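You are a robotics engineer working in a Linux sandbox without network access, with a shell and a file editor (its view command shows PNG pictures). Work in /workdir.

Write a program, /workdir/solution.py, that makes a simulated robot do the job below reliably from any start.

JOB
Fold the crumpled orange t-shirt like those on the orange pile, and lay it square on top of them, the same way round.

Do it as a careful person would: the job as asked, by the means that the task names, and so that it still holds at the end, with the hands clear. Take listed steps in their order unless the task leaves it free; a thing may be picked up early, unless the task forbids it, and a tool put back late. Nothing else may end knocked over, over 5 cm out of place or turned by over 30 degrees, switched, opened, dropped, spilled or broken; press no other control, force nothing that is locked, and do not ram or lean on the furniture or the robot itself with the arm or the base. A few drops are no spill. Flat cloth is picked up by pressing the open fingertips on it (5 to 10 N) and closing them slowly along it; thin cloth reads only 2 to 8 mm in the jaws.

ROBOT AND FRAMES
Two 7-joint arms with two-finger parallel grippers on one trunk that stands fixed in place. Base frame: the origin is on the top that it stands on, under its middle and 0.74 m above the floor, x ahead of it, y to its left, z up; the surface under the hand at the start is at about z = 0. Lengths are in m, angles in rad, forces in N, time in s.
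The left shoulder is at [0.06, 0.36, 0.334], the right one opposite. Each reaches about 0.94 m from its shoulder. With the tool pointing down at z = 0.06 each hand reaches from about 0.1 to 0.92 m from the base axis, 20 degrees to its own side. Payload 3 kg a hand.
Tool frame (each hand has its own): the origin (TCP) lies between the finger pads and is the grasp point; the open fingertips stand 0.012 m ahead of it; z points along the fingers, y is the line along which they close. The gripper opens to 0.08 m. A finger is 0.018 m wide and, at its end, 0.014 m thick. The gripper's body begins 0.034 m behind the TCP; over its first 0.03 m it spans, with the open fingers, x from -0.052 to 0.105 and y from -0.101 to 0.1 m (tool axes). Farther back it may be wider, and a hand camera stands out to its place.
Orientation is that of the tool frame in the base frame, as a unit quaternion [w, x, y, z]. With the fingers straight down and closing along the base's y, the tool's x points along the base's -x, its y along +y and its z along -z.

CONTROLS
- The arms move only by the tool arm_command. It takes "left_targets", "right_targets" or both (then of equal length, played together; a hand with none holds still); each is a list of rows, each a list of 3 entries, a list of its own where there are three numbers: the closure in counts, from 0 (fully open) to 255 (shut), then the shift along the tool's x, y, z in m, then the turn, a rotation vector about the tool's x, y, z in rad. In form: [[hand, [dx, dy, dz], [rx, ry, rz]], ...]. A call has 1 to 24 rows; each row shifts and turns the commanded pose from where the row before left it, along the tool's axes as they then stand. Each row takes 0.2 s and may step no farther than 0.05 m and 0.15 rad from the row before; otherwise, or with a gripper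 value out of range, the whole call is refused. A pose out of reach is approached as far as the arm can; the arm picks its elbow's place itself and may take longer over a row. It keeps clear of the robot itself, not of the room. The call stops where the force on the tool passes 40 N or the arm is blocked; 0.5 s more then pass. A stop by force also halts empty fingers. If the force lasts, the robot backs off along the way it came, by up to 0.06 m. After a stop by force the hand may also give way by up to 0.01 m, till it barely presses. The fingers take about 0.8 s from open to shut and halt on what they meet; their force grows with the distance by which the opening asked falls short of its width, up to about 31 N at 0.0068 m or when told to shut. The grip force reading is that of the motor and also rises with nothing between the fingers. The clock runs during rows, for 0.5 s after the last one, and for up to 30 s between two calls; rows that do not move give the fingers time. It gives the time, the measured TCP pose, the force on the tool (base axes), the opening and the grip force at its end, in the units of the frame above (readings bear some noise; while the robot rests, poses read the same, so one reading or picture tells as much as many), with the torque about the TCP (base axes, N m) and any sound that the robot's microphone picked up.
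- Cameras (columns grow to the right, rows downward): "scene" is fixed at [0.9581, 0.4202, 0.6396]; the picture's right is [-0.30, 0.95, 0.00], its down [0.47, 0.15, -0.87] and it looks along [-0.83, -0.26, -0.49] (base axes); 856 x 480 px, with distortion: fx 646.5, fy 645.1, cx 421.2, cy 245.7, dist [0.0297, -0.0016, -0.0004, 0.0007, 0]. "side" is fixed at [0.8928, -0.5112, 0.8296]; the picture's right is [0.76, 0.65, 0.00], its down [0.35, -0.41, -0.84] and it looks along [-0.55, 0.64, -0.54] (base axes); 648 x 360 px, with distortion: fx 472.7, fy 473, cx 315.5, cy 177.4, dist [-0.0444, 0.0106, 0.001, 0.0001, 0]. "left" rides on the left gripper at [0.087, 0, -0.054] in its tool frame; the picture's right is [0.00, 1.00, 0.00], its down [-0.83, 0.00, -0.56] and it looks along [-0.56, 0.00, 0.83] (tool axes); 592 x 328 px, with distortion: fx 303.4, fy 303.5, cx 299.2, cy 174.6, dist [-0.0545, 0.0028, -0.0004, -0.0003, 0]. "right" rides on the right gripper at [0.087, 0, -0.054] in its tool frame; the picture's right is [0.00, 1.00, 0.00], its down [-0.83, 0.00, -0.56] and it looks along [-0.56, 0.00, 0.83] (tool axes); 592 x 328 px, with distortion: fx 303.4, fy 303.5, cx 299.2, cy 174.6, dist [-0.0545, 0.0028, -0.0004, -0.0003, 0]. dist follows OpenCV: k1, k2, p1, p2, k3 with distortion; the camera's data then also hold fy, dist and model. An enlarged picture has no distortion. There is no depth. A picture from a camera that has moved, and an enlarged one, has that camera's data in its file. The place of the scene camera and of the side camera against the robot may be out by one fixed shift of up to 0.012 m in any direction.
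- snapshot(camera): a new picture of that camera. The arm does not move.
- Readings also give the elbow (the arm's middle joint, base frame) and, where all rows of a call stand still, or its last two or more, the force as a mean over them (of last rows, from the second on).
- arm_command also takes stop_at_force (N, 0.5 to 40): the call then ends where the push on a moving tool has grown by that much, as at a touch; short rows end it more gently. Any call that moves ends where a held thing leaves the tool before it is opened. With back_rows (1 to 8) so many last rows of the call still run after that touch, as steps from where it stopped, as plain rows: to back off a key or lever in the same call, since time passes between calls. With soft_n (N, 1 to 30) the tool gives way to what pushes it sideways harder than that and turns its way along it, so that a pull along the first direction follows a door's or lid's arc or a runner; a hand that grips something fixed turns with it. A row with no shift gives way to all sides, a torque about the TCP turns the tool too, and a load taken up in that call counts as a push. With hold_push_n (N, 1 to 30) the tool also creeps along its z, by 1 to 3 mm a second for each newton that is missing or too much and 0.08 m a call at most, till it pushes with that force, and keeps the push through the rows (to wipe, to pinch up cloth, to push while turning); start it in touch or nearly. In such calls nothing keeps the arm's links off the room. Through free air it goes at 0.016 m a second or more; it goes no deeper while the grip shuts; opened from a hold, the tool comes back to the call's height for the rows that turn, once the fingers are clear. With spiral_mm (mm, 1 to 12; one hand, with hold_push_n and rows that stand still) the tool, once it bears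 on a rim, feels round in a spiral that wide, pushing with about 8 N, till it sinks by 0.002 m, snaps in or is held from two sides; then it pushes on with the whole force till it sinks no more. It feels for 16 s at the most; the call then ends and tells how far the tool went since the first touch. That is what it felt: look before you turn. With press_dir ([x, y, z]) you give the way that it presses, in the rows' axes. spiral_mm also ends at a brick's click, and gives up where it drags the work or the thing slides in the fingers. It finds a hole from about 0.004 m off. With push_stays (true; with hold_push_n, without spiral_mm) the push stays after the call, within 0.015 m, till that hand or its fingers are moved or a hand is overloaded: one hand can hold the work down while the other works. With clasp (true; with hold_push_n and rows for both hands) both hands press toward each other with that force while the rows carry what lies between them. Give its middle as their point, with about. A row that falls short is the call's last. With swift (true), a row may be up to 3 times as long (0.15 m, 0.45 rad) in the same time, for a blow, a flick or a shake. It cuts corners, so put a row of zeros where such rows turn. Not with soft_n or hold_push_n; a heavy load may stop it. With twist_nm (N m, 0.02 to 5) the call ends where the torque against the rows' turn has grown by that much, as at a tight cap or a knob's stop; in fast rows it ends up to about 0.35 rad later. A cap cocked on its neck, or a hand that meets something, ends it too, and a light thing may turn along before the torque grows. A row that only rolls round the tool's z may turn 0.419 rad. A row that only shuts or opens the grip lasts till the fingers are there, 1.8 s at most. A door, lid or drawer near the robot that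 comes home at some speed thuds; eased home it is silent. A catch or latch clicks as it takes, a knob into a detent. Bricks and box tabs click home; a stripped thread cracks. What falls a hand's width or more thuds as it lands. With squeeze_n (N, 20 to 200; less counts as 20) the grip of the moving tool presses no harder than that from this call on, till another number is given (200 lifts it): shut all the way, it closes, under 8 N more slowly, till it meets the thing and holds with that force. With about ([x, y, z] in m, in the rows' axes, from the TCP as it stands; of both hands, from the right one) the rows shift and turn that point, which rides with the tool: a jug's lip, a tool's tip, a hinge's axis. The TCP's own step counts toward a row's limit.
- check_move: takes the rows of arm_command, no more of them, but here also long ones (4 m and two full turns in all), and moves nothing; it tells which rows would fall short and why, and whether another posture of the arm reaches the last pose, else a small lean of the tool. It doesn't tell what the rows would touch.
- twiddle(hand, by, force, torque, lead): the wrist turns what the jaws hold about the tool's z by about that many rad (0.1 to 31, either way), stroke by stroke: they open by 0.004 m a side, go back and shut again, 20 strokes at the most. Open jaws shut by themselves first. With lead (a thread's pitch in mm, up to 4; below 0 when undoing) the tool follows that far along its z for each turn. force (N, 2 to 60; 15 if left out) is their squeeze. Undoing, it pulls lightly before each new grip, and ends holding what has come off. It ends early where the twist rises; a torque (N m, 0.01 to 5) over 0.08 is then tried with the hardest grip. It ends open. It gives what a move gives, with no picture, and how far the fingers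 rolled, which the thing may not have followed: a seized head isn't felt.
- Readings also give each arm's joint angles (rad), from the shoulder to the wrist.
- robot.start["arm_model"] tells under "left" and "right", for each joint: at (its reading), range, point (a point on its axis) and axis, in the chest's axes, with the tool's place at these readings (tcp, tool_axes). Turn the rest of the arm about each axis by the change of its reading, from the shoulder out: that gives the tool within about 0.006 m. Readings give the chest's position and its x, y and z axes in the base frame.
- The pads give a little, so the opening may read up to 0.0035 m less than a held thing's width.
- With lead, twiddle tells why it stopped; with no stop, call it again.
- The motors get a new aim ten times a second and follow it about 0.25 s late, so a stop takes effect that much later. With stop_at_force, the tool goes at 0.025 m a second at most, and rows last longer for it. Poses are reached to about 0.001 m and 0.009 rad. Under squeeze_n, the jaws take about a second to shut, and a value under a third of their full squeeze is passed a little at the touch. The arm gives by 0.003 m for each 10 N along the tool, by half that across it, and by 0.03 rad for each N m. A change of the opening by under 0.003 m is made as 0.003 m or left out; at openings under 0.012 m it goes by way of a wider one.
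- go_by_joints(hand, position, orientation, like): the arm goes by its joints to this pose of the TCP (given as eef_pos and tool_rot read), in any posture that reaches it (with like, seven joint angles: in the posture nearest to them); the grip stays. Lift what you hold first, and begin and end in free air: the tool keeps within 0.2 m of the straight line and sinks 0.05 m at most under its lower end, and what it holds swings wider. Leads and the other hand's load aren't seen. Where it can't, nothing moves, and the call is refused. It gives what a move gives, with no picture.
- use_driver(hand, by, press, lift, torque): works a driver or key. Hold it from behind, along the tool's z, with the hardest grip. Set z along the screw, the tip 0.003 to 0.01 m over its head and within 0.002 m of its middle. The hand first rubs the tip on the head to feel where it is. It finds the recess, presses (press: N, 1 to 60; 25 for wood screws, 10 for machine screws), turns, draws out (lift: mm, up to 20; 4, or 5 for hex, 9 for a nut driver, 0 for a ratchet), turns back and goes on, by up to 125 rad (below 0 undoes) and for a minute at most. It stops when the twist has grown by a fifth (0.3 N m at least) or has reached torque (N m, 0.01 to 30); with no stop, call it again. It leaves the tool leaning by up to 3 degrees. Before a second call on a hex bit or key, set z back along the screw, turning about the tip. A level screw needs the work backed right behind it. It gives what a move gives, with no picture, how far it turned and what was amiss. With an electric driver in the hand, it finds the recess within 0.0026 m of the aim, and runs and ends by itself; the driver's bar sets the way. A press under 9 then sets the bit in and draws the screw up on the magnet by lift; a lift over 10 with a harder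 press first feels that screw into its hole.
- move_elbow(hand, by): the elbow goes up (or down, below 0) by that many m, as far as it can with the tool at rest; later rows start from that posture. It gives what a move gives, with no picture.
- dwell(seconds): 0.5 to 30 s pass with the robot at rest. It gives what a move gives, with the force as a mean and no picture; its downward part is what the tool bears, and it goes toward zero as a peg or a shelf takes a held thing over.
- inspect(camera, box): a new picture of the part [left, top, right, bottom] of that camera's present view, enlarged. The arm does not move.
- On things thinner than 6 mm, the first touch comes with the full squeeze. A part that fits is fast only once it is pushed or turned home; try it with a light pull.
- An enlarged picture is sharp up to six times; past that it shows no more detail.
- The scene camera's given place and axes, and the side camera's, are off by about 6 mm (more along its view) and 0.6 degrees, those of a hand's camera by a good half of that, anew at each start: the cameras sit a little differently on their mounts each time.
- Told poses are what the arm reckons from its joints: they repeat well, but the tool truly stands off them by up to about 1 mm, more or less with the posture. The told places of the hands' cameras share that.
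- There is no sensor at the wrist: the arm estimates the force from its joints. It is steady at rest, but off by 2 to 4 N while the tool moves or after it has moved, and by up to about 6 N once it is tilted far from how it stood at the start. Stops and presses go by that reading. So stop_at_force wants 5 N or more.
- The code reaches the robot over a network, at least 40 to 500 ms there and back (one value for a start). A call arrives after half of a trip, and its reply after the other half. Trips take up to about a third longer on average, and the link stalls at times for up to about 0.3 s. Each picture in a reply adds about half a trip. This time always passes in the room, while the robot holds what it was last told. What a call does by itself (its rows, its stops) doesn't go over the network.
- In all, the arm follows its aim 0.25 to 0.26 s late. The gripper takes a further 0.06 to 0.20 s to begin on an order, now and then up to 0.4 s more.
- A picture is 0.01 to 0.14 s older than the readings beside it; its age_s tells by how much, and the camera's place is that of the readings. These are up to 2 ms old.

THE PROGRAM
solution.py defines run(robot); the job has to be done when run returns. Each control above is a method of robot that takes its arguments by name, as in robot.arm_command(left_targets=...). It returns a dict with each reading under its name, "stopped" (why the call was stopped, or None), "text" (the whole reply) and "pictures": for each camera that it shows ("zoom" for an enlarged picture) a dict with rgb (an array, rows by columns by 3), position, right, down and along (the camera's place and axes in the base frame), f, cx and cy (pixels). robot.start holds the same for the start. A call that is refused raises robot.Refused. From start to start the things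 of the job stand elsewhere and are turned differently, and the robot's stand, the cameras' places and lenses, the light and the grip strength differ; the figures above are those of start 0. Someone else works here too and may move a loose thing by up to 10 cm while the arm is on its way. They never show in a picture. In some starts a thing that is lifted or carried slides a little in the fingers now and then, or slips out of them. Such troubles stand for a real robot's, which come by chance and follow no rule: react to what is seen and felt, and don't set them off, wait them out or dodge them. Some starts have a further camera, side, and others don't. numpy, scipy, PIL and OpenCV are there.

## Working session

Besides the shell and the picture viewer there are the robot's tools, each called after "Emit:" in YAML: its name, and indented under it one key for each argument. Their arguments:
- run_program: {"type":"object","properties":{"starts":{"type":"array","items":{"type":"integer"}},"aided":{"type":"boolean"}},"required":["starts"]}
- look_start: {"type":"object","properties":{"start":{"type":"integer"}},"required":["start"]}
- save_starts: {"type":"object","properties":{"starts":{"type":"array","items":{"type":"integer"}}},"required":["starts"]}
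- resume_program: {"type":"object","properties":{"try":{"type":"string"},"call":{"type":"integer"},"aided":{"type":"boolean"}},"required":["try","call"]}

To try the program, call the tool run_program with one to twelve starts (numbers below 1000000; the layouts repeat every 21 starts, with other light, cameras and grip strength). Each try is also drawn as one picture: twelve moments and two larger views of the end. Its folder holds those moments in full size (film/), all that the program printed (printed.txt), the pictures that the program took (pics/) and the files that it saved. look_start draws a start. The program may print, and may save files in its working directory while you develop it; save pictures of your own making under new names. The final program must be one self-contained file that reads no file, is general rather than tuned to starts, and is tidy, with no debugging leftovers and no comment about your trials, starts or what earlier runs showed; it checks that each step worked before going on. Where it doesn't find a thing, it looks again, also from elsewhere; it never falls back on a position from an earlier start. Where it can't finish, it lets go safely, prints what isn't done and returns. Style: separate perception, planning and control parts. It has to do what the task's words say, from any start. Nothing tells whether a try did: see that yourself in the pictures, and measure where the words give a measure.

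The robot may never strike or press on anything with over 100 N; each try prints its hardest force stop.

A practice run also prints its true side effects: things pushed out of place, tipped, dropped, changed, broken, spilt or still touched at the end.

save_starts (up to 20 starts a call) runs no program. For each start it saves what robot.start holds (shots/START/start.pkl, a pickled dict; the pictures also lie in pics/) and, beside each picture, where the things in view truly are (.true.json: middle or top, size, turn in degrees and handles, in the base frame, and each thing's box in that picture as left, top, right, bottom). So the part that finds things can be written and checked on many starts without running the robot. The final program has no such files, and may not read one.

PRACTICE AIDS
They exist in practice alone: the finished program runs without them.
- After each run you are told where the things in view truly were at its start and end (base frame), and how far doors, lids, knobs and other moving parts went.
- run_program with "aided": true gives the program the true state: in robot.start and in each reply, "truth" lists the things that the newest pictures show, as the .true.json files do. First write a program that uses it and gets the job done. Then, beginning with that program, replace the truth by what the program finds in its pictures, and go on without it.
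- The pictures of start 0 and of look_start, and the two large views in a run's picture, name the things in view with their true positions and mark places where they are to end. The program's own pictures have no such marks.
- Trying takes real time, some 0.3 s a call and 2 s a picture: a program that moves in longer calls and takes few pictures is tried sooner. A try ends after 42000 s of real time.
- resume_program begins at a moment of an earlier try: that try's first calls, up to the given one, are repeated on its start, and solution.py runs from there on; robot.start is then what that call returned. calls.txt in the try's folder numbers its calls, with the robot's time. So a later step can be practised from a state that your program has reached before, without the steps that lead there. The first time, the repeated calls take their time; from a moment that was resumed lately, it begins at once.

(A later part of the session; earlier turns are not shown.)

```bash
cd /workdir; cat src/c_plan.py
```

```text
# ======================================================================== planning

DOWN = np.diag([-1.0, 1.0, -1.0])
OPEN = 0.08
FIXED, PRESSING, HOLDING, LOOSE = (0, 0, 0), (0.35, 0.2, 0.03), (0.3, 0.3, 0.3), (1.0, 0.6, 0.6)


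def attitude(yaw, lean):
    """Tool axes for fingers that point down, turned by yaw and then tipped toward lean (x, y in rad)."""
    zero = np.zeros_like(yaw)
    tip = Rotation.from_rotvec(np.stack([lean[..., 1], -lean[..., 0], zero], -1).reshape(-1, 3))
    turn = Rotation.from_rotvec(np.stack([zero, zero, yaw], -1).reshape(-1, 3))
    return (tip * turn).as_matrix().reshape(np.shape(yaw) + (3, 3)) @ DOWN


def at(point, height):
    return np.array([point[0], point[1], height])


class Key:
    """A wanted pose on a hand's route: x, y, z, yaw and lean.

    Yaw, pitch and roll may give by about their slack where the arms need it, x and y by their play.
    The yaw of a key with a grasp counts from the yaw of that grasp, so that the cloth isn't wrung.
    """

    def __init__(self, position, yaw=0.0, lean=(0.0, 0.0), slack=LOOSE, grasp=None, play=0.0):
        self.wanted = np.array([*position, yaw, *lean], float)
        self.slack = np.array([play, play, 0, *slack], float)
        self.parent, self.inherited = grasp, np.array([0, 0, 0, 1, 0, 0])

    @property
    def position(self):
        return self.wanted[:3]

    def above(self, height, slack=FIXED):
        """A key so much higher, whose attitude counts from this one's."""
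        key = Key((0, 0, height), slack=slack)
        key.wanted[:3] += self.position
        key.parent, key.inherited = self, np.array([0, 0, 0, 1, 1, 1])
        return key


class Detour(Key):
    """The middle of a stretch through free air, which may lie off the straight way."""

    def __init__(self):
        super().__init__((0, 0, 0))
        self.slack[:3] = 0.08


@dataclass
class Leg:
    """A straight stretch of a route. Hands without a key stay; ease starts and ends it gently."""
    stage: str
    keys: dict
    speed: float = 0.45
    opening: float = None
    ease: bool = False
    poses: dict = None


@dataclass
class Route:
    legs: list = field(default_factory=list)
    cost: float = 0.0

    def add(self, *arguments, **options):
        self.legs.append(Leg(*arguments, **options))

    def travel(self, stage, keys, opening):
        self.add(stage, {side: Detour() for side in keys}, speed=0.6, opening=opening)
        self.add(stage, keys, speed=0.6)

    def last(self, side):
        return [leg.keys[side] for leg in self.legs if side in leg.keys][-1]

    def stage(self, *names):
        return [leg for leg in self.legs if leg.stage in names]

    def widen(self, by):
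        """Moves the hands apart while they lay the cloth down and let go."""
        for leg in self.stage('lay', 'leave'):
            leg.poses = {side: pose + [0, SIGN[side] * by / 2, 0, 0, 0, 0] for side, pose in leg.poses.items()}


class ArmModel:
    """Both arms: follows tool paths by least joint motion and tells where they would run into trouble."""
    HAND_BALLS = np.array([[0, 0, -0.25, 0.05], [0, 0, -0.185, 0.05], [0, 0, -0.12, 0.05],
                           *[[0, y, -0.066, 0.036] for y in (-0.072, -0.024, 0.024, 0.072)],
                           [0.05, 0, -0.07, 0.022], [0.088, 0, -0.056, 0.022], [-0.036, 0, -0.08, 0.02],
                           [0, -0.03, -0.01, 0.02], [0, 0.03, -0.01, 0.02]])
    HAND_CORNERS = np.array([*[[x, y, -0.034] for x in (-0.025, 0.025) for y in (-0.101, 0, 0.101)],
                             [0.105, 0, -0.04], [-0.052, 0, -0.045]])
    MAST_BALLS = np.array([[-0.12 * z, 0, z] for z in np.arange(0.05, 0.8, 0.07)])
    ARM_RADII = np.array([0.095, 0.075] + [0.065] * 5 + [0.06] * 7)
    GAP = 0.035

    def __init__(self, start):
        def part(name):
            return np.array([start['arm_model'][side][name] for side in SIDES], float)

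        chest, axes = np.array(start['chest position']), np.array(start['chest axes'])
        points = chest + np.concatenate([part('point'), part('tcp')[:, None]], 1) @ axes
        self.shoulders, self.links = points[:, 0], np.diff(points, axis=1)
        self.rest, self.axes = part('at'), part('axis') @ axes
        self.tool = (part('tool_axes') @ axes).swapaxes(1, 2)
        self.cross = np.cross(np.eye(3), self.axes[..., None, :])
        self.low, self.high = part('range')[..., 0] + 0.14, part('range')[..., 1] - 0.12
        self.low[:, 3], self.low[:, 5] = 0.62, 0.38     # an arm stays bent and its wrist unflipped
        self.low[:, 6], self.high[:, 6] = self.low[:, 6] + 0.15, self.high[:, 6] - 0.15

    def easy_yaw(self, side, position):
        """The yaw in the middle of the wrist's range."""
        return heading(position - self.shoulders[SIDES.index(side)]) - SIGN[side] * np.pi / 4

    def pose_of(self, side, position, axes, joints):
        """A measured pose as position, yaw and lean; the last joint tells how far the wrist is wound."""
        lean = unit(axes[:2, 2]) * np.arccos(np.clip(-axes[2, 2], -1, 1))
        yaw = heading((attitude(0.0, lean) @ DOWN).T @ -axes[:, 0])
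        wound = self.easy_yaw(side, position) + SIGN[side] * (joints[6] - (self.low + self.high)[0, 6] / 2)
        return np.array([*position, wound + wrapped(yaw - wound), *lean])

    def plain_posture(self, side, position, joints):
        """Joint angles like the given ones, but with the elbow straight above the arm's line."""
        bearing = -SIGN[side] * heading(position - self.shoulders[SIDES.index(side)])
        return [bearing, joints[1], 0.0, joints[3], 0.0, joints[5], bearing]

    def _forward(self, joints):
        """The joints' places and then the TCP, the joints' axes, and the tool's axes."""
        angle = (joints - self.rest)[..., None, None]
        frames = np.eye(3) + np.sin(angle) * self.cross + (1 - np.cos(angle)) * (self.cross @ self.cross)
        for index in range(1, 7):
            frames[..., index, :, :] = frames[..., index - 1, :, :] @ frames[..., index, :, :]
        links = np.einsum('...ij,...j->...i', frames, self.links)
        points = self.shoulders[:, None] + np.cumsum(np.insert(links, 0, 0, axis=-2), -2)
        return points, np.einsum('...ij,...j->...i', frames, self.axes), frames[..., -1, :, :] @ self.tool

    def _track(self, joints, positions, tools):
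        """The joint angles along paths given as (path, time, hand, ...)."""
        joints, history = np.broadcast_to(joints, (len(positions), 2, 7)), []
        for position, tool in zip(positions.swapaxes(0, 1), tools.swapaxes(0, 1)):
            for _ in range(2):
                points, axes, now = self._forward(joints)
                error = np.concatenate([position - points[..., -1, :], np.cross(now, tool, axis=-2).sum(-1) / 2], -1)
                jacobian = np.concatenate([np.cross(axes, points[..., -1:, :] - points[..., :-1, :]), axes], -1)
                square = jacobian.swapaxes(-1, -2) @ jacobian + 6e-4 * np.eye(6)
                joints = joints + (jacobian @ np.linalg.solve(square, error[..., None]))[..., 0].clip(-0.5, 0.5)
            history.append(joints)
        return np.stack(history, 1)

    def _balls(self, points, axes):
        """Centres of the balls that cover each arm from its base to its wrist."""
        shoulder, upper, elbow, wrist = (points[..., index, :] for index in (0, 2, 3, 5))
        balls = [shoulder * [1, 1, 0.15], shoulder * [1, 1, 0.6]]
        balls += [shoulder + side * 0.055 * axes[..., 1, :] for side in (-1, 1)]
        balls += [shoulder + share * (upper - shoulder) for share in (0.35, 0.7, 1)]
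        balls += [elbow + side * 0.05 * axes[..., 3, :] for side in (-1, 1)]
        balls += [elbow + share * (wrist - elbow) for share in (0.25, 0.5, 0.75)]
        balls += [wrist + side * 0.03 * axes[..., 5, :] for side in (-1, 1)]
        return np.stack(balls, -2)

    def troubles(self, joints, poses, pile):
        """For paths (path, time, hand, pose): by how much each kind of margin is missed, 1 being little."""
        def excess(amounts):
            return np.linalg.norm(np.maximum(amounts, 0).reshape(poses.shape[:2] + (-1,)), axis=-1)

        def crowding(first, second, reach):
            squares = ((first ** 2).sum(-1)[..., None] + (second ** 2).sum(-1)[..., None, :]
                       - 2 * first @ second.swapaxes(-1, -2))
            return excess(reach + self.GAP - np.sqrt(np.maximum(squares, 0)))

        positions, tools = poses[..., :3], attitude(poses[..., 3], poses[..., 4:])
        joints = self._track(joints, positions, tools)
        points, axes, _ = self._forward(joints)
        hand, corners = (positions[..., None, :] + local[:, :3] @ tools.swapaxes(-1, -2)
                         for local in (self.HAND_BALLS, self.HAND_CORNERS))
        arm, hand_radii = self._balls(points, axes), self.HAND_BALLS[:, 3]
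        whole, radii = np.concatenate([arm, hand], -2), np.append(self.ARM_RADII, hand_radii)
        kinds = [excess(np.maximum(self.low - joints, joints - self.high)) / 0.03,
                 excess(np.linalg.norm(points[..., -1, :] - positions, axis=-1) - 0.006) / 0.004,
                 crowding(whole[:, :, 0], whole[:, :, 1], radii[:, None] + radii) / 0.005,
                 crowding(hand, arm[..., :7, :], hand_radii[:, None] + self.ARM_RADII[:7] - 0.01) / 0.005,
                 crowding(whole, self.MAST_BALLS, radii[:, None] + 0.04) / 0.005,
                 excess(0.015 - corners[..., 2]) / 0.003]
        if pile is not None:
            above = corners[..., 2] - PILE_HEIGHT
            kinds.append(excess(0.015 - np.maximum(pile.distance(corners[..., :2]), above)) / 0.003)
            # Past the pile the room is unknown: nothing goes there low down or beside the shoulder.
            past = whole[..., 1] + radii - max(pile.centre[1] + 0.17, self.shoulders[0, 1] + 0.14)
            unknown = np.maximum(0.12 - (whole[..., 2] - radii), 0.08 - (whole[..., 0] - radii))
            kinds.append(excess(np.minimum(past, unknown)) / 0.01)
        return np.stack(kinds, -1)


class RouteFitter:
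    """Bends a route's keys so that both arms can follow it, clear of everything."""

    def __init__(self, model, route, poses, joints, pile):
        self.model, self.route, self.joints, self.pile = model, route, joints, pile
        self.keys, self.sides = [Key(pose[:3], pose[3], pose[4:], FIXED) for pose in poses], list(SIDES)
        self.index = [[0, 1]]
        for leg in route.legs:
            self.index.append([self._enter(side, leg.keys[side]) if side in leg.keys else before
                               for side, before in zip(SIDES, self.index[-1])])
        self.wanted = np.array([key.wanted for key in self.keys])
        self.slack = np.array([key.slack for key in self.keys])
        self.free = self.slack > 0
        self.starts = np.unique([self._first_guess(dict(zip(SIDES, flips)))
                                 for flips in ((0, 0), (0, 1), (1, 0), (1, 1))], axis=0)
        steps = abs(np.diff(self._corners(self._poses(self.starts)[1]), axis=1))
        needed = np.maximum(np.linalg.norm(steps[..., :3], axis=-1) / 0.11, steps[..., 3] / 0.55).max((0, 2))
        self.times = np.concatenate([leg + np.arange(1, count + 1) / count
                                     for leg, count in enumerate(np.ceil(needed + 1e-6))])

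    def _enter(self, side, key):
        if key not in self.keys:
            if key.parent:
                self._enter(side, key.parent)
            self.keys.append(key)
            self.sides.append(side)
        return self.keys.index(key)

    def _first_guess(self, flips):
        """The jaws can close either way round: the way that is easier for the wrist, or the other."""
        bends = np.zeros_like(self.wanted)
        for index, (key, side) in enumerate(zip(self.keys, self.sides)):
            if key.slack[3] and not key.parent and not isinstance(key, Detour):
                off = self.model.easy_yaw(side, key.position) - key.wanted[3]
                rest = wrapped(2 * off) / 2
                flip = flips[side] and any(other.parent is key for other in self.keys)
                bends[index, 3] = off - rest + flip * np.pi * np.sign(rest)
        return bends[self.free]

    def _poses(self, unknowns):
        bends = np.zeros((len(unknowns),) + self.wanted.shape)
        bends[:, self.free] = unknowns
        poses = self.wanted + bends
        for index, key in enumerate(self.keys):
            if key.parent:
                poses[:, index] += key.inherited * poses[:, self.keys.index(key.parent)]
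        return bends, poses

    def _corners(self, poses):
        """Both hands' poses at the start and at the end of each leg."""
        corners = poses[:, self.index]
        for leg, row in enumerate(self.index):
            for hand, index in enumerate(row):
                if isinstance(self.keys[index], Detour):
                    corners[:, leg, hand] += (corners[:, leg - 1, hand] + corners[:, leg + 1, hand]) / 2
        return corners

    def _troubles(self, poses):
        corners, leg = self._corners(poses), np.ceil(self.times - 1e-9).astype(int)
        share = (leg - self.times)[:, None, None]
        return self.model.troubles(self.joints, corners[:, leg] * (1 - share) + corners[:, leg - 1] * share, self.pile)

    def _residuals(self, unknowns):
        bends, poses = self._poses(unknowns.reshape(-1, unknowns.shape[-1]))
        bends[..., 3] = wrapped(2 * bends[..., 3]) / 2
        bends[..., 4:] = turned(bends[..., 4:], -poses[..., 3])
        values = np.hstack([bends[:, self.free] / self.slack[self.free], self._troubles(poses).reshape(len(poses), -1)])
        return values.reshape(unknowns.shape[:-1] + (-1,))

    def fit(self):
        """Sets the poses of the route's legs. Gives the route, or None if the arms can't follow it."""
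        probe = np.tile([0.002] * 3 + [0.01] * 3, (len(self.keys), 1))[self.free]
        starts = self.starts[np.argsort((self._residuals(self.starts) ** 2).sum(-1))]
        results = []
        for start in starts[:3]:
            bends, cost = minimise(self._residuals, start[None], probe, rounds=10)
            results.append((cost[0], self._poses(bends)[1]))
            if cost[0] < 6:
                break
        self.route.cost, poses = min(results, key=lambda result: result[0])
        for leg, corner in zip(self.route.legs, self._corners(poses)[0, 1:]):
            leg.poses = {side: pose for side, pose in zip(SIDES, corner) if side in leg.keys}
        self.worst = self._troubles(poses)[0]
        return self.route if self.worst.max() < 2.5 else None


@dataclass
class Spot:
    """Where to pinch: the jaws close across the way inward, from that opening, on cloth that high."""
    point: np.ndarray
    inward: np.ndarray
    height: float = 0.0
    opening: float = 0.05

    @classmethod
    def at_corner(cls, point, inward):
        return cls(point + 0.022 * inward, inward)


class Planner:
    """Draws up the routes of the job's moves, in a work area beside the pile."""
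    HANG_HEIGHT = 0.62
    RELEASE_HEIGHT = 0.02

    def __init__(self, pile):
        self.pile = pile
        self.middle = min(0.0, pile.centre[1] - 0.39)
        self.far_line = min(0.68, pile.centre[0] + 0.34)
        self.trail_line = 0.42

    @staticmethod
    def look_keys(shift=0.0):
        return {side: Key((0.363, SIGN[side] * 0.2 + shift, 0.64), 0.0, (-0.35, 0.0), FIXED) for side in SIDES}

    @staticmethod
    def aside_key(side):
        """Out of the other hand's way, looking at the work area."""
        return Key((0.40, SIGN[side] * 0.38, 0.58), 0.0, (-0.3, -SIGN[side] * 0.4), FIXED)

    @staticmethod
    def _reach(route, spots):
        """Down to the spots from above. Gives the grasps."""
        grasps = {side: Key(at(spot.point, spot.height + 0.021), heading(spot.inward), slack=PRESSING)
                  for side, spot in spots.items()}
        route.travel('reach', {side: key.above(0.1, HOLDING) for side, key in grasps.items()},
                     max(spot.opening for spot in spots.values()))
        route.add('reach', {side: key.above(0.03) for side, key in grasps.items()}, speed=0.35)
        route.add('reach', grasps, speed=0.15)
        return grasps

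    @staticmethod
    def _let_go(route, ends):
        route.add('leave', ends, opening=0.035)
        route.add('leave', {side: key.above(0.04) for side, key in ends.items()}, speed=0.2)
        route.add('leave', {side: key.above(0.13, LOOSE) for side, key in ends.items()})

    @classmethod
    def _finish(cls, route):
        """Both hands let go, rise clear of the cloth and go back to look."""
        cls._let_go(route, {side: route.last(side) for side in SIDES})
        route.travel('return', cls.look_keys(), OPEN)
        return route

    @classmethod
    def to_look(cls, poses, shift=0.0):
        route = Route()
        low = {side: Key(pose[:3], pose[3], pose[4:], FIXED) for side, pose in poses.items() if pose[2] < 0.15}
        if low:
            cls._let_go(route, low)
        route.travel('return', cls.look_keys(shift), OPEN)
        return route

    def put_down(self, poses, holding):
        """The hands that hold cloth lower it onto the work area; a free hand gets out of the way."""
        route = Route()
        now = {side: Key(pose[:3], pose[3], pose[4:], FIXED) for side, pose in poses.items()}
        for side in set(SIDES) - set(holding):
            route.add('lay', {side: now[side].above(0.08, LOOSE)})
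            route.travel('lay', {side: self.aside_key(side)}, OPEN)
        shift = [self.trail_line, self.middle] - np.mean([poses[side][:2] for side in holding], axis=0)
        for height in (max(poses[side][2] for side in holding), 0.06):
            route.add('lay', {side: Key(at(poses[side][:2] + shift, height), grasp=now[side]) for side in holding},
                      speed=0.25)
        return route

    def trail(self, spot, let_go):
        """The right hand hangs the cloth up and lowers it slantwise, so that its lowest point trails."""
        route = Route()
        route.add('reach', {'left': self.aside_key('left')}, speed=0.6)
        grasp = self._reach(route, {'right': spot})['right']
        start = np.array([self.trail_line, self.middle + 0.1])
        turn = wrapped(2 * (np.pi / 2 - heading(spot.inward))) / 2
        route.add('lift', {'right': Key(at((2 * spot.point + start) / 3, 0.33), turn / 2, grasp=grasp)})
        top = Key(at(start, self.HANG_HEIGHT), turn, grasp=grasp)
        route.add('lift', {'right': top}, speed=0.3, ease=True)
        for height in (0.2, 0.05)[:1 + let_go]:
            place = at(start - LEFTWARD * (self.HANG_HEIGHT - height) * 0.95, height)
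            route.add('lay', {'right': Key(place, turn, grasp=grasp)}, speed=0.35)
        if let_go:
            self._let_go(route, {'right': route.last('right')})
        return route

    def spread(self, spots, places, hold):
        """Both hands hang the cloth up by two points and lay it down, dragging it away from the robot.

        A hand without a spot holds its point already.
        """
        route = Route()
        grasps = self._reach(route, spots)
        points = {side: spots[side].point if side in spots else places[side][:2] for side in SIDES}
        swing = wrapped(np.pi / 2 - heading(points['left'] - points['right']))
        middle = min(hold.bias, self.pile.centre[1] - 0.145 - hold.leftmost)
        end = min(0.31 + hold.depth, self.far_line)
        start = end - hold.depth - 0.05

        def yaw(side, share=1.0, extra=0.0):
            """Turned so far toward the yaw at which the pleat in the jaws points at the other hand."""
            if side not in spots:
                return -SIGN[side] * np.pi / 2 + extra
            facing = -SIGN[side] * np.pi / 2 - swing
            return share * (swing + wrapped(2 * (facing - heading(spots[side].inward))) / 2) + extra

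        def keys(x, z, pitch=0.0, toe=0.0, slack=HOLDING):
            return {side: Key((x, middle + SIGN[side] * hold.span / 2, z), yaw(side, extra=-SIGN[side] * toe),
                              -AHEAD * pitch, slack, grasps.get(side)) for side in SIDES}

        hang = keys(max(start, 0.3), hold.depth + 0.07, slack=LOOSE)
        route.add('lift', {side: Key(at(points[side] * 0.6 + hang[side].position[:2] * 0.4 + 0.04 * AHEAD,
                                        max(0.55 * hold.depth, places[side][2] * (side not in spots))),
                                     yaw(side, 0.4), grasp=grasps.get(side), play=0.015)
                           for side in SIDES}, speed=0.35)
        route.add('lift', hang, speed=0.35)
        for rise in (0.08, 0.0):
            route.add('lay', {side: key.above(rise) for side, key in hang.items()}, speed=0.7)
        route.add('lay', keys(start, hold.depth + 0.04, slack=LOOSE), speed=0.15, ease=True)
        route.add('lay', keys(end - 0.08, 0.07, 0.3), speed=0.35)
        route.add('lay', keys(end, self.RELEASE_HEIGHT, 0.25, 0.4), speed=0.15)
        return self._finish(route)

    def fold(self, spots, ends, turns):
        """Both hands carry their spots over to the ends, low enough not to roll the crease along."""
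        route = Route()
        grasps = self._reach(route, spots)
        for stage, share, rise in (('lift', 0.25, 0.2), ('lift', 0.55, 0.26), ('lay', 1.0, 0.0)):
            keys = {}
            for side, spot in spots.items():
                way = ends[side] - spot.point
                height = self.RELEASE_HEIGHT + 0.004 + 2 * spot.height + rise * np.linalg.norm(way)
                keys[side] = Key(at(spot.point + share * way, height), share * turns[side],
                                 -unit(way) * 0.3 * share, HOLDING, grasps[side])
            route.add(stage, keys, speed=0.2)
        return self._finish(route)

    def turn_onto_pile(self, spots, packet, end):
        """Both hands lift the packet by its fold, turn it, and lay it from the pile's collar end on.

        The point between the hands comes to the given end.
        """
        route = Route()
        grasps = self._reach(route, spots)
        turn = wrapped(self.pile.angle - packet.angle)
        way, length = direction(self.pile.angle), packet.size[0] - 0.035
        between = (spots['left'].point + spots['right'].point) / 2

        def keys(point, z, share=1.0, pitch=0.0, slack=HOLDING):
            return {side: Key(at(point + turned(spot.point - between, share * turn), z), share * turn,
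                              -way * pitch, slack, grasps[side]) for side, spot in spots.items()}

        raised, clear = between + direction(packet.angle) * 0.45 * length, PILE_HEIGHT + length + 0.085
        route.add('lift', keys(raised, 0.75 * length, 0.0), speed=0.3)
        route.add('lift', keys(raised, clear, 0.0), speed=0.25)
        approach = np.array([self.trail_line, self.middle + 0.1])
        for share in (1 / 3, 2 / 3, 1.0):
            route.add('lay', keys(raised + share * (approach - raised), clear, share), speed=0.2)
        route.add('lay', keys(end - way * (length + 0.01), clear - 0.02, pitch=0.4), speed=0.15, ease=True)
        route.add('lay', keys(end - way * 0.06, PILE_HEIGHT + 0.075, pitch=0.45), speed=0.2)
        route.add('lay', keys(end, PILE_HEIGHT + 0.035, pitch=0.3), speed=0.1)
        return self._finish(route)


@dataclass
class Hold:
    """A way to hang the shirt between the hands, with its measures."""
    span: float             # the hands' distance, with the cloth still slack
    taut: float             # the farthest that they are moved apart
    depth: float            # how far the cloth hangs below them
    leftmost: float         # how far it reaches to the left of their middle
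    bias: float = 0.0       # where their middle lies best for the next move


HOLDS = {('hem', 'sleeve'): Hold(0.28, 0.36, 0.495, 0.27, -0.02),
         ('sleeve', 'hem'): Hold(0.28, 0.36, 0.495, 0.245, 0.02),
         ('hem', 'hem'): Hold(0.27, 0.34, 0.46, 0.27),
         ('sleeve', 'sleeve'): Hold(0.44, 0.52, 0.353, 0.27)}


def corner_pairs(shirt):
    """The pairs of corners, for the left and the right hand, by which to lay the shirt down, best first.

    It falls flattest from a side's hem corner and sleeve, and when it turns over on the way. It ends
    face down if the hem corner of the wearer's left is in the left hand, or the other in the right.
    """
    corners = {(name, sign): shirt.corner(name, sign) for name in ('hem', 'sleeve') for sign in (1, -1)}
    rated = []
    for left, right in itertools.permutations(corners, 2):
        if left[0] != right[0] and left[1] != right[1]:
            continue
        line = corners[left].point - corners[right].point
        flips = (shirt.region.centre - corners[right].point) @ turned(line, -np.pi / 2) > 0
        face_up = left[1] * shirt.left == (-1 if left[0] == 'hem' else 1)
        swing = wrapped(np.pi / 2 - heading(line))
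        cost = (corners[left].doubt + corners[right].doubt + swing ** 2 + 5 * (left[0] == right[0])
                + 1.5 * face_up + 5 * (shirt.open and not flips))
        if cost < 16 and abs(swing) < 2.0:
            rated.append((cost, {'left': corners[left], 'right': corners[right]}, HOLDS[left[0], right[0]]))
    return [entry[1:] for entry in sorted(rated, key=lambda entry: entry[0])]
```

```bash
cd /workdir; cat src/d_control.py; cat src/e_job.py; cat dev/debug.py; cat dev/build.sh
```

```text
# ======================================================================== control

class Mishap(Exception):
    """A move didn't work out; the job has to look again."""


class Hands:
    """Sends routes to the robot and checks what comes of them."""
    ROW_TIME = 0.2
    MOST_ROWS = 24

    def __init__(self, robot):
        self.robot, self.state = robot, robot.start
        self.model = ArmModel(robot.start)
        self.aim = {side: self._measured(side) for side in SIDES}
        self.opening = {side: min(self.state[side + '_width'], OPEN) for side in SIDES}

    def _measured(self, side):
        w, x, y, z = self.state[side + '_tool_rot']
        axes = Rotation.from_quat([x, y, z, w]).as_matrix()
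        return self.model.pose_of(side, np.array(self.state[side + '_eef_pos']), axes, self.state[side + '_joint angles'])

    @property
    def places(self):
        return {side: self.aim[side][:3].copy() for side in SIDES}

    def fit(self, route, pile):
        joints = np.array([self.state[side + '_joint angles'] for side in SIDES])
        return RouteFitter(self.model, route, [self.aim[side] for side in SIDES], joints, pile).fit()

    def _send(self, rows, **options):
        """Plays rows, each {side: (pose, opening)}. Tells whether the hands came to their end."""
        targets, largest = {}, 0.0
        for side in rows[0]:
            poses = np.array([self.aim[side]] + [row[side][0] for row in rows])
            axes = attitude(poses[:, 3], poses[:, 4:])
            shifts = np.einsum('rji,rj->ri', axes[:-1], np.diff(poses[:, :3], axis=0))
            turns = Rotation.from_matrix(axes[:-1].swapaxes(1, 2) @ axes[1:]).as_rotvec()
            largest = max(largest, np.linalg.norm(shifts, axis=1).max() / 0.05, np.linalg.norm(turns, axis=1).max() / 0.15)
            targets[side + '_targets'] = [[round(255 * (1 - row[side][1] / OPEN)), shift.round(6).tolist(), turn.round(6).tolist()]
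                                          for row, shift, turn in zip(rows, shifts, turns)]
        if largest > 0.99:
            options['swift'] = True
        self.state = self.robot.arm_command(**targets, **options)
        arrived = not self.state['stopped']
        for side, (pose, opening) in rows[-1].items():
            self.aim[side], self.opening[side] = pose, opening
            off = self._measured(side) - pose
            arrived &= np.linalg.norm(off[:3]) < 0.02 and abs(wrapped(off[3])) + np.linalg.norm(off[4:]) < 0.15
        if not arrived or 'hold_push_n' in options:
            self.aim.update({side: self._measured(side) for side in rows[0]})
        return arrived

    def _rows(self, legs):
        now = {side: (self.aim[side], self.opening[side]) for side in SIDES if any(side in leg.keys for leg in legs)}
        rows = []
        for leg in legs:
            steps = {side: pose - now[side][0] for side, pose in leg.poses.items()}
            haste = 1.6 if leg.ease else 1.0
            count = max(int(np.ceil(max(np.linalg.norm(step[:3]) / min(leg.speed * self.ROW_TIME, 0.14 / haste),
                                        (abs(step[3]) + np.linalg.norm(step[4:])) * haste / 0.4, 1e-3)))
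                        for step in steps.values())
            shares = np.arange(1, count + 1) / count
            for share in (1 - np.cos(np.pi * shares)) / 2 if leg.ease else shares:
                rows.append({side: (pose + share * steps[side], opening if leg.opening is None else leg.opening)
                             if side in steps else (pose, opening) for side, (pose, opening) in now.items()})
            now = rows[-1]
        return rows

    def follow(self, legs):
        rows = self._rows(legs)
        for first in range(0, len(rows), self.MOST_ROWS):
            if not self._send(rows[first:first + self.MOST_ROWS]):
                raise Mishap(self.state['stopped'] or 'a hand fell short')

    def settle(self, side, pose):
        """Takes an empty hand to a pose in free air, in a plain posture: elbows drift round in time."""
        joints = self.state[side + '_joint angles']
        if abs(joints[2]) < 0.3 and abs(self.aim[side] - pose).max() < 0.01:
            return
        x, y, z, w = Rotation.from_matrix(attitude(pose[3], pose[4:])).as_quat().tolist()
        try:
            self.state = self.robot.go_by_joints(hand=side, position=pose[:3].tolist(), orientation=[w, x, y, z],
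                                                 like=self.model.plain_posture(side, pose[:3], joints))
        except self.robot.Refused:
            return
        self.aim[side] = self._measured(side)

    def holds(self, side):
        return self.opening[side] == 0 and self.state[side + '_width'] > 0.0006

    def require_hold(self, sides):
        for side in sides:
            if not self.holds(side):
                raise Mishap(f'the {side} hand holds no cloth')

    def pinch(self, sides):
        """Presses the open fingertips on the cloth and shuts them along it."""
        rest = {side: (self.aim[side], self.opening[side]) for side in sides}
        self._send([rest] * 4 + [{side: (self.aim[side], 0.0) for side in sides}], hold_push_n=7)
        self.require_hold(sides)

    def stretch(self, most):
        """Moves the hands apart till the cloth between them is taut. Gives their distance then."""
        apart = self.aim['left'][:3] - self.aim['right'][:3]
        step = np.append(unit(apart) * max(most - np.linalg.norm(apart), 0.002) / 2, np.zeros(3))
        count = int(np.ceil(np.linalg.norm(step) / 0.045))
        self._send([{side: (self.aim[side] + SIGN[side] * step * (row + 1) / count, 0.0) for side in SIDES}
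                    for row in range(count)], stop_at_force=5)
        self.require_hold(SIDES)
        return np.linalg.norm(self.aim['left'][:3] - self.aim['right'][:3])

    def pictures(self, sides):
        return [self.robot.snapshot(camera=side)['pictures'][side] for side in sides]


# ======================================================================== the job

PACKET = np.array([0.24, 0.21])     # length and width of a folded shirt
SIDE_LOOPS = np.array([0.003, 0.018])    # how far inside its aim a side's crease ends, at the hem and the sleeve
TOLERANCE = 0.035
HEM_SHORT = 0.05                    # the hem is let go that far before the collar
FOLD_SHORT = 0.045                  # the packet's fold is let go that far before the pile's edge


class Job:
    MOST_MOVES = 14

    def __init__(self, robot):
        self.hands = Hands(robot)
        self.planner = self.pile = self.pile_print = None
        self.times_face_down = 0

    # ---- looking

    def look(self, shift=0.0):
        goals = Planner.look_keys(shift)
        if any(abs(self.hands.aim[side] - goals[side].wanted).max() > 0.01 for side in SIDES):
            self.hands.follow(self.fitted(Planner.to_look(self.hands.aim, shift)).legs)
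        for side in SIDES:
            self.hands.settle(side, goals[side].wanted)
        return View(self.hands.pictures(SIDES))

    def survey(self):
        """Finds the pile and the shirt beside it, looking from other places too if need be."""
        for shift in (0.0, 0.12, -0.12):
            view = self.look(shift)
            pile = find_pile(view)
            if pile:
                self.pile, self.pile_print = pile
                self.planner = Planner(self.pile)
            found = self.pile and find_shirt(view, self.pile)
            if found:
                return found
        raise Mishap('the shirt is not to be seen beside its pile')

    def fitted(self, route):
        if not self.hands.fit(route, self.pile):
            raise Mishap('the arms cannot follow the route')
        return route

    def take(self, route, sides):
        """Reaches for the cloth, pinches it and lifts it."""
        self.hands.follow(route.stage('reach'))
        self.hands.pinch(sides)
        self.hands.follow(route.stage('lift'))
        self.hands.require_hold(sides)

    # ---- spreading the shirt

    def trailing_end(self):
        found = find_shirt(View(self.hands.pictures(['left'])), self.pile)
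        if not found:
            raise Mishap('the trailing cloth is not to be seen')
        end = found[0].farthest(LEFTWARD)
        return Spot.at_corner(end, found[0].inward(end, radius=0.06))

    def untangle(self, region):
        """Whatever it hangs from, the lowest point of a shirt is a corner. Twice over, that gives
        two corners far apart, by which it is laid down with a single crease.
        """
        spread = np.linalg.eigh(np.cov(region.points.T))[1][:, 1]
        end = region.farthest(spread * -np.sign(spread[1]))
        spot = Spot(end + 0.025 * region.inward(end), region.inward(end), opening=OPEN)
        for let_go in (True, False):
            route = self.fitted(self.planner.trail(spot, let_go))
            self.take(route, ['right'])
            self.hands.follow(route.stage('lay', 'leave'))
            spot = self.trailing_end()
        self.hands.require_hold(['right'])
        held = self.hands.places['right']
        length = held[2] + np.linalg.norm(held[:2] - spot.point)
        hold = Hold(span=np.clip(0.85 * length, 0.28, 0.47), taut=0.6, depth=0.27, leftmost=0.3)
        self.hang_and_lay(self.fitted(self.planner.spread({'left': spot}, self.hands.places, hold)), ['left'], hold)

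    def hang_and_lay(self, route, sides, hold):
        self.take(route, sides)
        route.widen(self.hands.stretch(hold.taut) - 0.012 - hold.span)
        self.lay(route)

    def lay(self, route):
        self.hands.follow(route.stage('lay'))
        self.hands.require_hold(SIDES)
        self.hands.follow(route.stage('leave', 'return'))

    def lay_again(self, shirt):
        """Lays the shirt down by the best pair of its corners that can be taken. Tells whether there was one."""
        if not shirt.open and shirt.misfit > 0.008:
            return False
        for corners, hold in corner_pairs(shirt):
            spots = {side: Spot.at_corner(corner.point, corner.inward) for side, corner in corners.items()}
            route = self.planner.spread(spots, self.hands.places, hold)
            if self.hands.fit(route, self.pile):
                self.hang_and_lay(route, SIDES, hold)
                return True
        return False

    # ---- folding it

    def carry(self, routes):
        """Follows the first of some routes that the arms can follow, from the pinch to its end."""
        route = next((route for route in routes if self.hands.fit(route, self.pile)), None)
        if not route:
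            raise Mishap('the arms cannot follow the route')
        self.take(route, SIDES)
        self.lay(route)

    def fold_side(self, shirt, sign, widths):
        """Folds a side in, to reach so far from the shirt's middle at the hem and at the sleeve.

        Gives how far it reaches there in the end.
        """
        hem, sleeve = (shirt.corner(name, sign) for name in ('hem', 'sleeve'))
        if max(hem.doubt, sleeve.doubt) > 8:
            raise Mishap('a corner is not where it was')
        origin, up = shirt.point(0, 0), shirt.up
        outward = unit(shirt.point(sign, 0) - origin)
        spots = [Spot.at_corner(hem.point, unit(up - outward)), Spot.at_corner(sleeve.point, sleeve.inward)]
        ends = [spot.point - 2 * outward * ((spot.point - origin) @ outward - crease)
                for spot, crease in zip(spots, widths + SIDE_LOOPS)]
        turns = [wrapped(heading(up + outward) - heading(up - outward)), 0.0]
        natural = 1 if hem.point[1] > sleeve.point[1] else -1
        self.carry(self.planner.fold(*(dict(zip(SIDES[::order], part)) for part in (spots, ends, turns)))
                   for order in (natural, -natural))
        shirt.region = self.survey()[0]
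        return np.array([shirt.region.reach(origin + up * along, outward, 0.03) for along in (0.06, 0.36)])

    def measure(self, region, angle, size, tolerance):
        box = Box.around(region.points, square_heading(region.points, angle), trim=0.03)
        if (abs(box.size - size) > tolerance).any() or box.distance(region.outline).max() > tolerance:
            raise Mishap(f'the folded shirt measures {box.size[0]:.3f} by {box.size[1]:.3f} m')
        return box

    def end_spots(self, region, box, across, height):
        """Two spots on the edge of a folded shirt's lower end, with the jaws closing across that edge."""
        up, spots = direction(box.angle), {}
        for side in SIDES:
            inside = box.point(0, SIGN[side] * across)
            edge = inside - up * region.reach(inside, -up, 0.01)
            spots[side] = Spot(edge + 0.015 * up, direction(box.angle - SIGN[side] * np.pi / 2), height)
        return spots

    def fold_in_half(self, region, strip):
        up = direction(strip.angle)
        spots = list(self.end_spots(region, strip, strip.size[1] / 2 - 0.028, 0.003).values())
        ends = [spot.point + up * ((region.farthest(up) - spot.point) @ up - HEM_SHORT) for spot in spots]
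        self.carry(self.planner.fold(*(dict(zip(SIDES[::order], part)) for part in (spots, ends, (0, 0))))
                   for order in (1, -1))

    def fold(self, shirt):
        """Folds both sides in, the far one first, and the hem up to the collar."""
        far = 1 if shirt.point(1, 0)[0] > shirt.point(-1, 0)[0] else -1
        half = np.full(2, PACKET[1] / 2)
        reached = self.fold_side(shirt, far, half)
        self.fold_side(shirt, -far, half - 0.7 * np.clip(reached - half, -0.02, 0.02))
        strip = self.measure(shirt.region, heading(shirt.up), [LENGTH - 0.01, PACKET[1]], TOLERANCE)
        self.fold_in_half(shirt.region, strip)
        region = self.survey()[0]
        return region, self.measure(region, strip.angle, PACKET, TOLERANCE)

    def place(self, region, packet):
        spots = self.end_spots(region, packet, 0.068, 0.008)
        end = self.pile.point(packet.size[0] / 2 - FOLD_SHORT, 0)
        nearer = unit(self.hands.model.shoulders[1, :2] - end)
        self.carry(self.planner.turn_onto_pile(spots, packet, end + nearer * shortfall)
                   for shortfall in (0.0, 0.015, 0.03, 0.045))

    # ---- the whole

    def recover(self):
        """Puts down what the hands hold."""
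        holding = [side for side in SIDES if self.hands.holds(side)]
        if holding and max(self.hands.places[side][2] for side in holding) > 0.08:
            route = self.planner.put_down(self.hands.aim, holding)
            self.hands.fit(route, self.pile)
            self.hands.follow(route.legs)

    def allowed_unevenness(self):
        """A little more is put up with each time that the shirt has come to lie face down."""
        self.times_face_down += 1
        return min(0.018 + 0.008 * self.times_face_down, 0.04)

    def advance(self):
        """Makes the next move that the shirt's state calls for. Tells whether the job is done."""
        region, teal = self.survey()
        shirt = Shirt(region, teal) if region.area > 0.33 * SHIRT.area else None
        if shirt and shirt.open and shirt.left == -1 and shirt.unevenness() < self.allowed_unevenness():
            self.place(*self.fold(shirt))
            self.look()
            return True
        if not (shirt and self.lay_again(shirt)):
            self.untangle(region)
        return False

    def run(self):
        problem = 'the shirt does not come to lie flat'
        for _ in range(self.MOST_MOVES):
            try:
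                self.recover()
                if self.advance():
                    print('The shirt lies folded on its pile.')
                    return
            except Mishap as mishap:
                problem = mishap
                print('Trying again:', mishap)
        print('Not done: the shirt is not folded on its pile;', problem)


def run(robot):
    Job(robot).run()


# ---- development only
import time as _time, pickle as _pickle
_LOG = open('log.txt', 'w', buffering=1)
def log(*a): print(*a, file=_LOG)
def _r(v, n=3): return np.round(np.asarray(v, float), n).tolist()
def _wrap(cls, name, show=None):
    old = getattr(cls, name)
    def new(self, *a, **k):
        t = _time.process_time()
        if cls is Job: log('>>', name, 't=%.1f' % self.hands.state['clock'])
        out = old(self, *a, **k)
        if show: log('  ', name, show(self, out, a, k), 'cpu %.1f' % (_time.process_time() - t))
        return out
    setattr(cls, name, new)
def _sent(self, out, a, k):
    s = self.state; T = s.get('truth', []); T = T if isinstance(T, list) else T.get('things', [])
    t = [{k: v for k, v in t.items() if k in ('own_corners', 'neck', 'top_z')} for t in T if t['name'] == 'orange t-shirt']
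    return '%d rows t=%.1f real=%.0f %s %s' % (len(a[0]), s['clock'], _time.time() - _T0, 'ok' if out else 'SHORT ' + str(s['stopped'])[:90], k) + ''.join(
        '\n        %s p=%s F=%s w=%.4f q=%s' % (h[0], _r(s[h + '_eef_pos']), _r(s[h + '_wrist_force'], 1), s[h + '_width'], _r(s[h + '_joint angles'], 1)) for h in SIDES if h in a[0][0]) + ('\n        %s' % t if t and _TRUTH else '')
def _fit(self, out, a, k):
    tr = self.worst
    return '%s cost %.1f n=%d T=%d worst %s at leg %.1f' % ('ok' if out else 'NONE', self.route.cost, self.free.sum(), len(self.times), _r(tr.max(0), 1), self.times[tr.max(1).argmax()])
_T0 = _time.time(); _TRUTH = True; TOLERANCE = 0.07
_wrap(Hands, '_send', _sent); _wrap(RouteFitter, 'fit', _fit)
_wrap(Hands, 'settle', lambda s, o, a, k: '%s t=%.1f q=%s p=%s' % (a[0], s.state['clock'], _r(s.state[a[0] + '_joint angles'], 1), _r(s.aim[a[0]])))
_wrap(Hands, 'stretch', lambda s, o, a, k: '%.3f of %.3f' % (o, a[0]))
_wrap(Shirt, '__init__', lambda s, o, a, k: 'area %.2f open %d misfit %.1f uneven %.0f left %d teal %.4f lie %s %s' % (s.region.area / SHIRT.area, s.open, s.misfit * 1e3, s.unevenness() * 1e3, s.left, len(a[1]) * CELL ** 2, _r(s.lie, 2), [(n[0], g, _r(c.point), _r(c.doubt, 1)) for n in ('hem', 'sleeve') for g in (1, -1) for c in [s.corner(n, g)]]))
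_wrap(Job, 'survey', lambda s, o, a, k: 'pile %s %.1f %s print %s' % (_r(s.pile.centre), np.degrees(s.pile.angle), _r(s.pile.size), _r(s.pile_print)))
_wrap(Job, 'measure', lambda s, o, a, k: '%s %.1f %s out %.3f' % (_r(o.centre), np.degrees(o.angle), _r(o.size), o.distance(a[0].outline).max()))
for _n in ('untangle', 'lay_again', 'fold_in_half', 'place'): _wrap(Job, _n)
_wrap(Job, 'fold_side', lambda s, o, a, k: 'aim %s got %s' % (_r(a[2]), _r(o)))
_wrap(Planner, 'spread', lambda s, o, a, k: '%s %s' % ({h: _r(p.point) for h, p in a[0].items()}, a[2:]))
_advance = Job.advance
def _limited(self):
    if _time.time() - _T0 > _LIMIT: raise SystemExit
    return _advance(self)
Job.advance = _limited; _LIMIT = 3600
_run = run
def run(robot):
    try: _run(robot)
    except SystemExit: print('time limit')
#!/bin/bash
# build.sh [clean]
cd /workdir; cat src/[a-e]_*.py > dev/clean.py; cat dev/clean.py dev/debug.py > dev/cur.py
```

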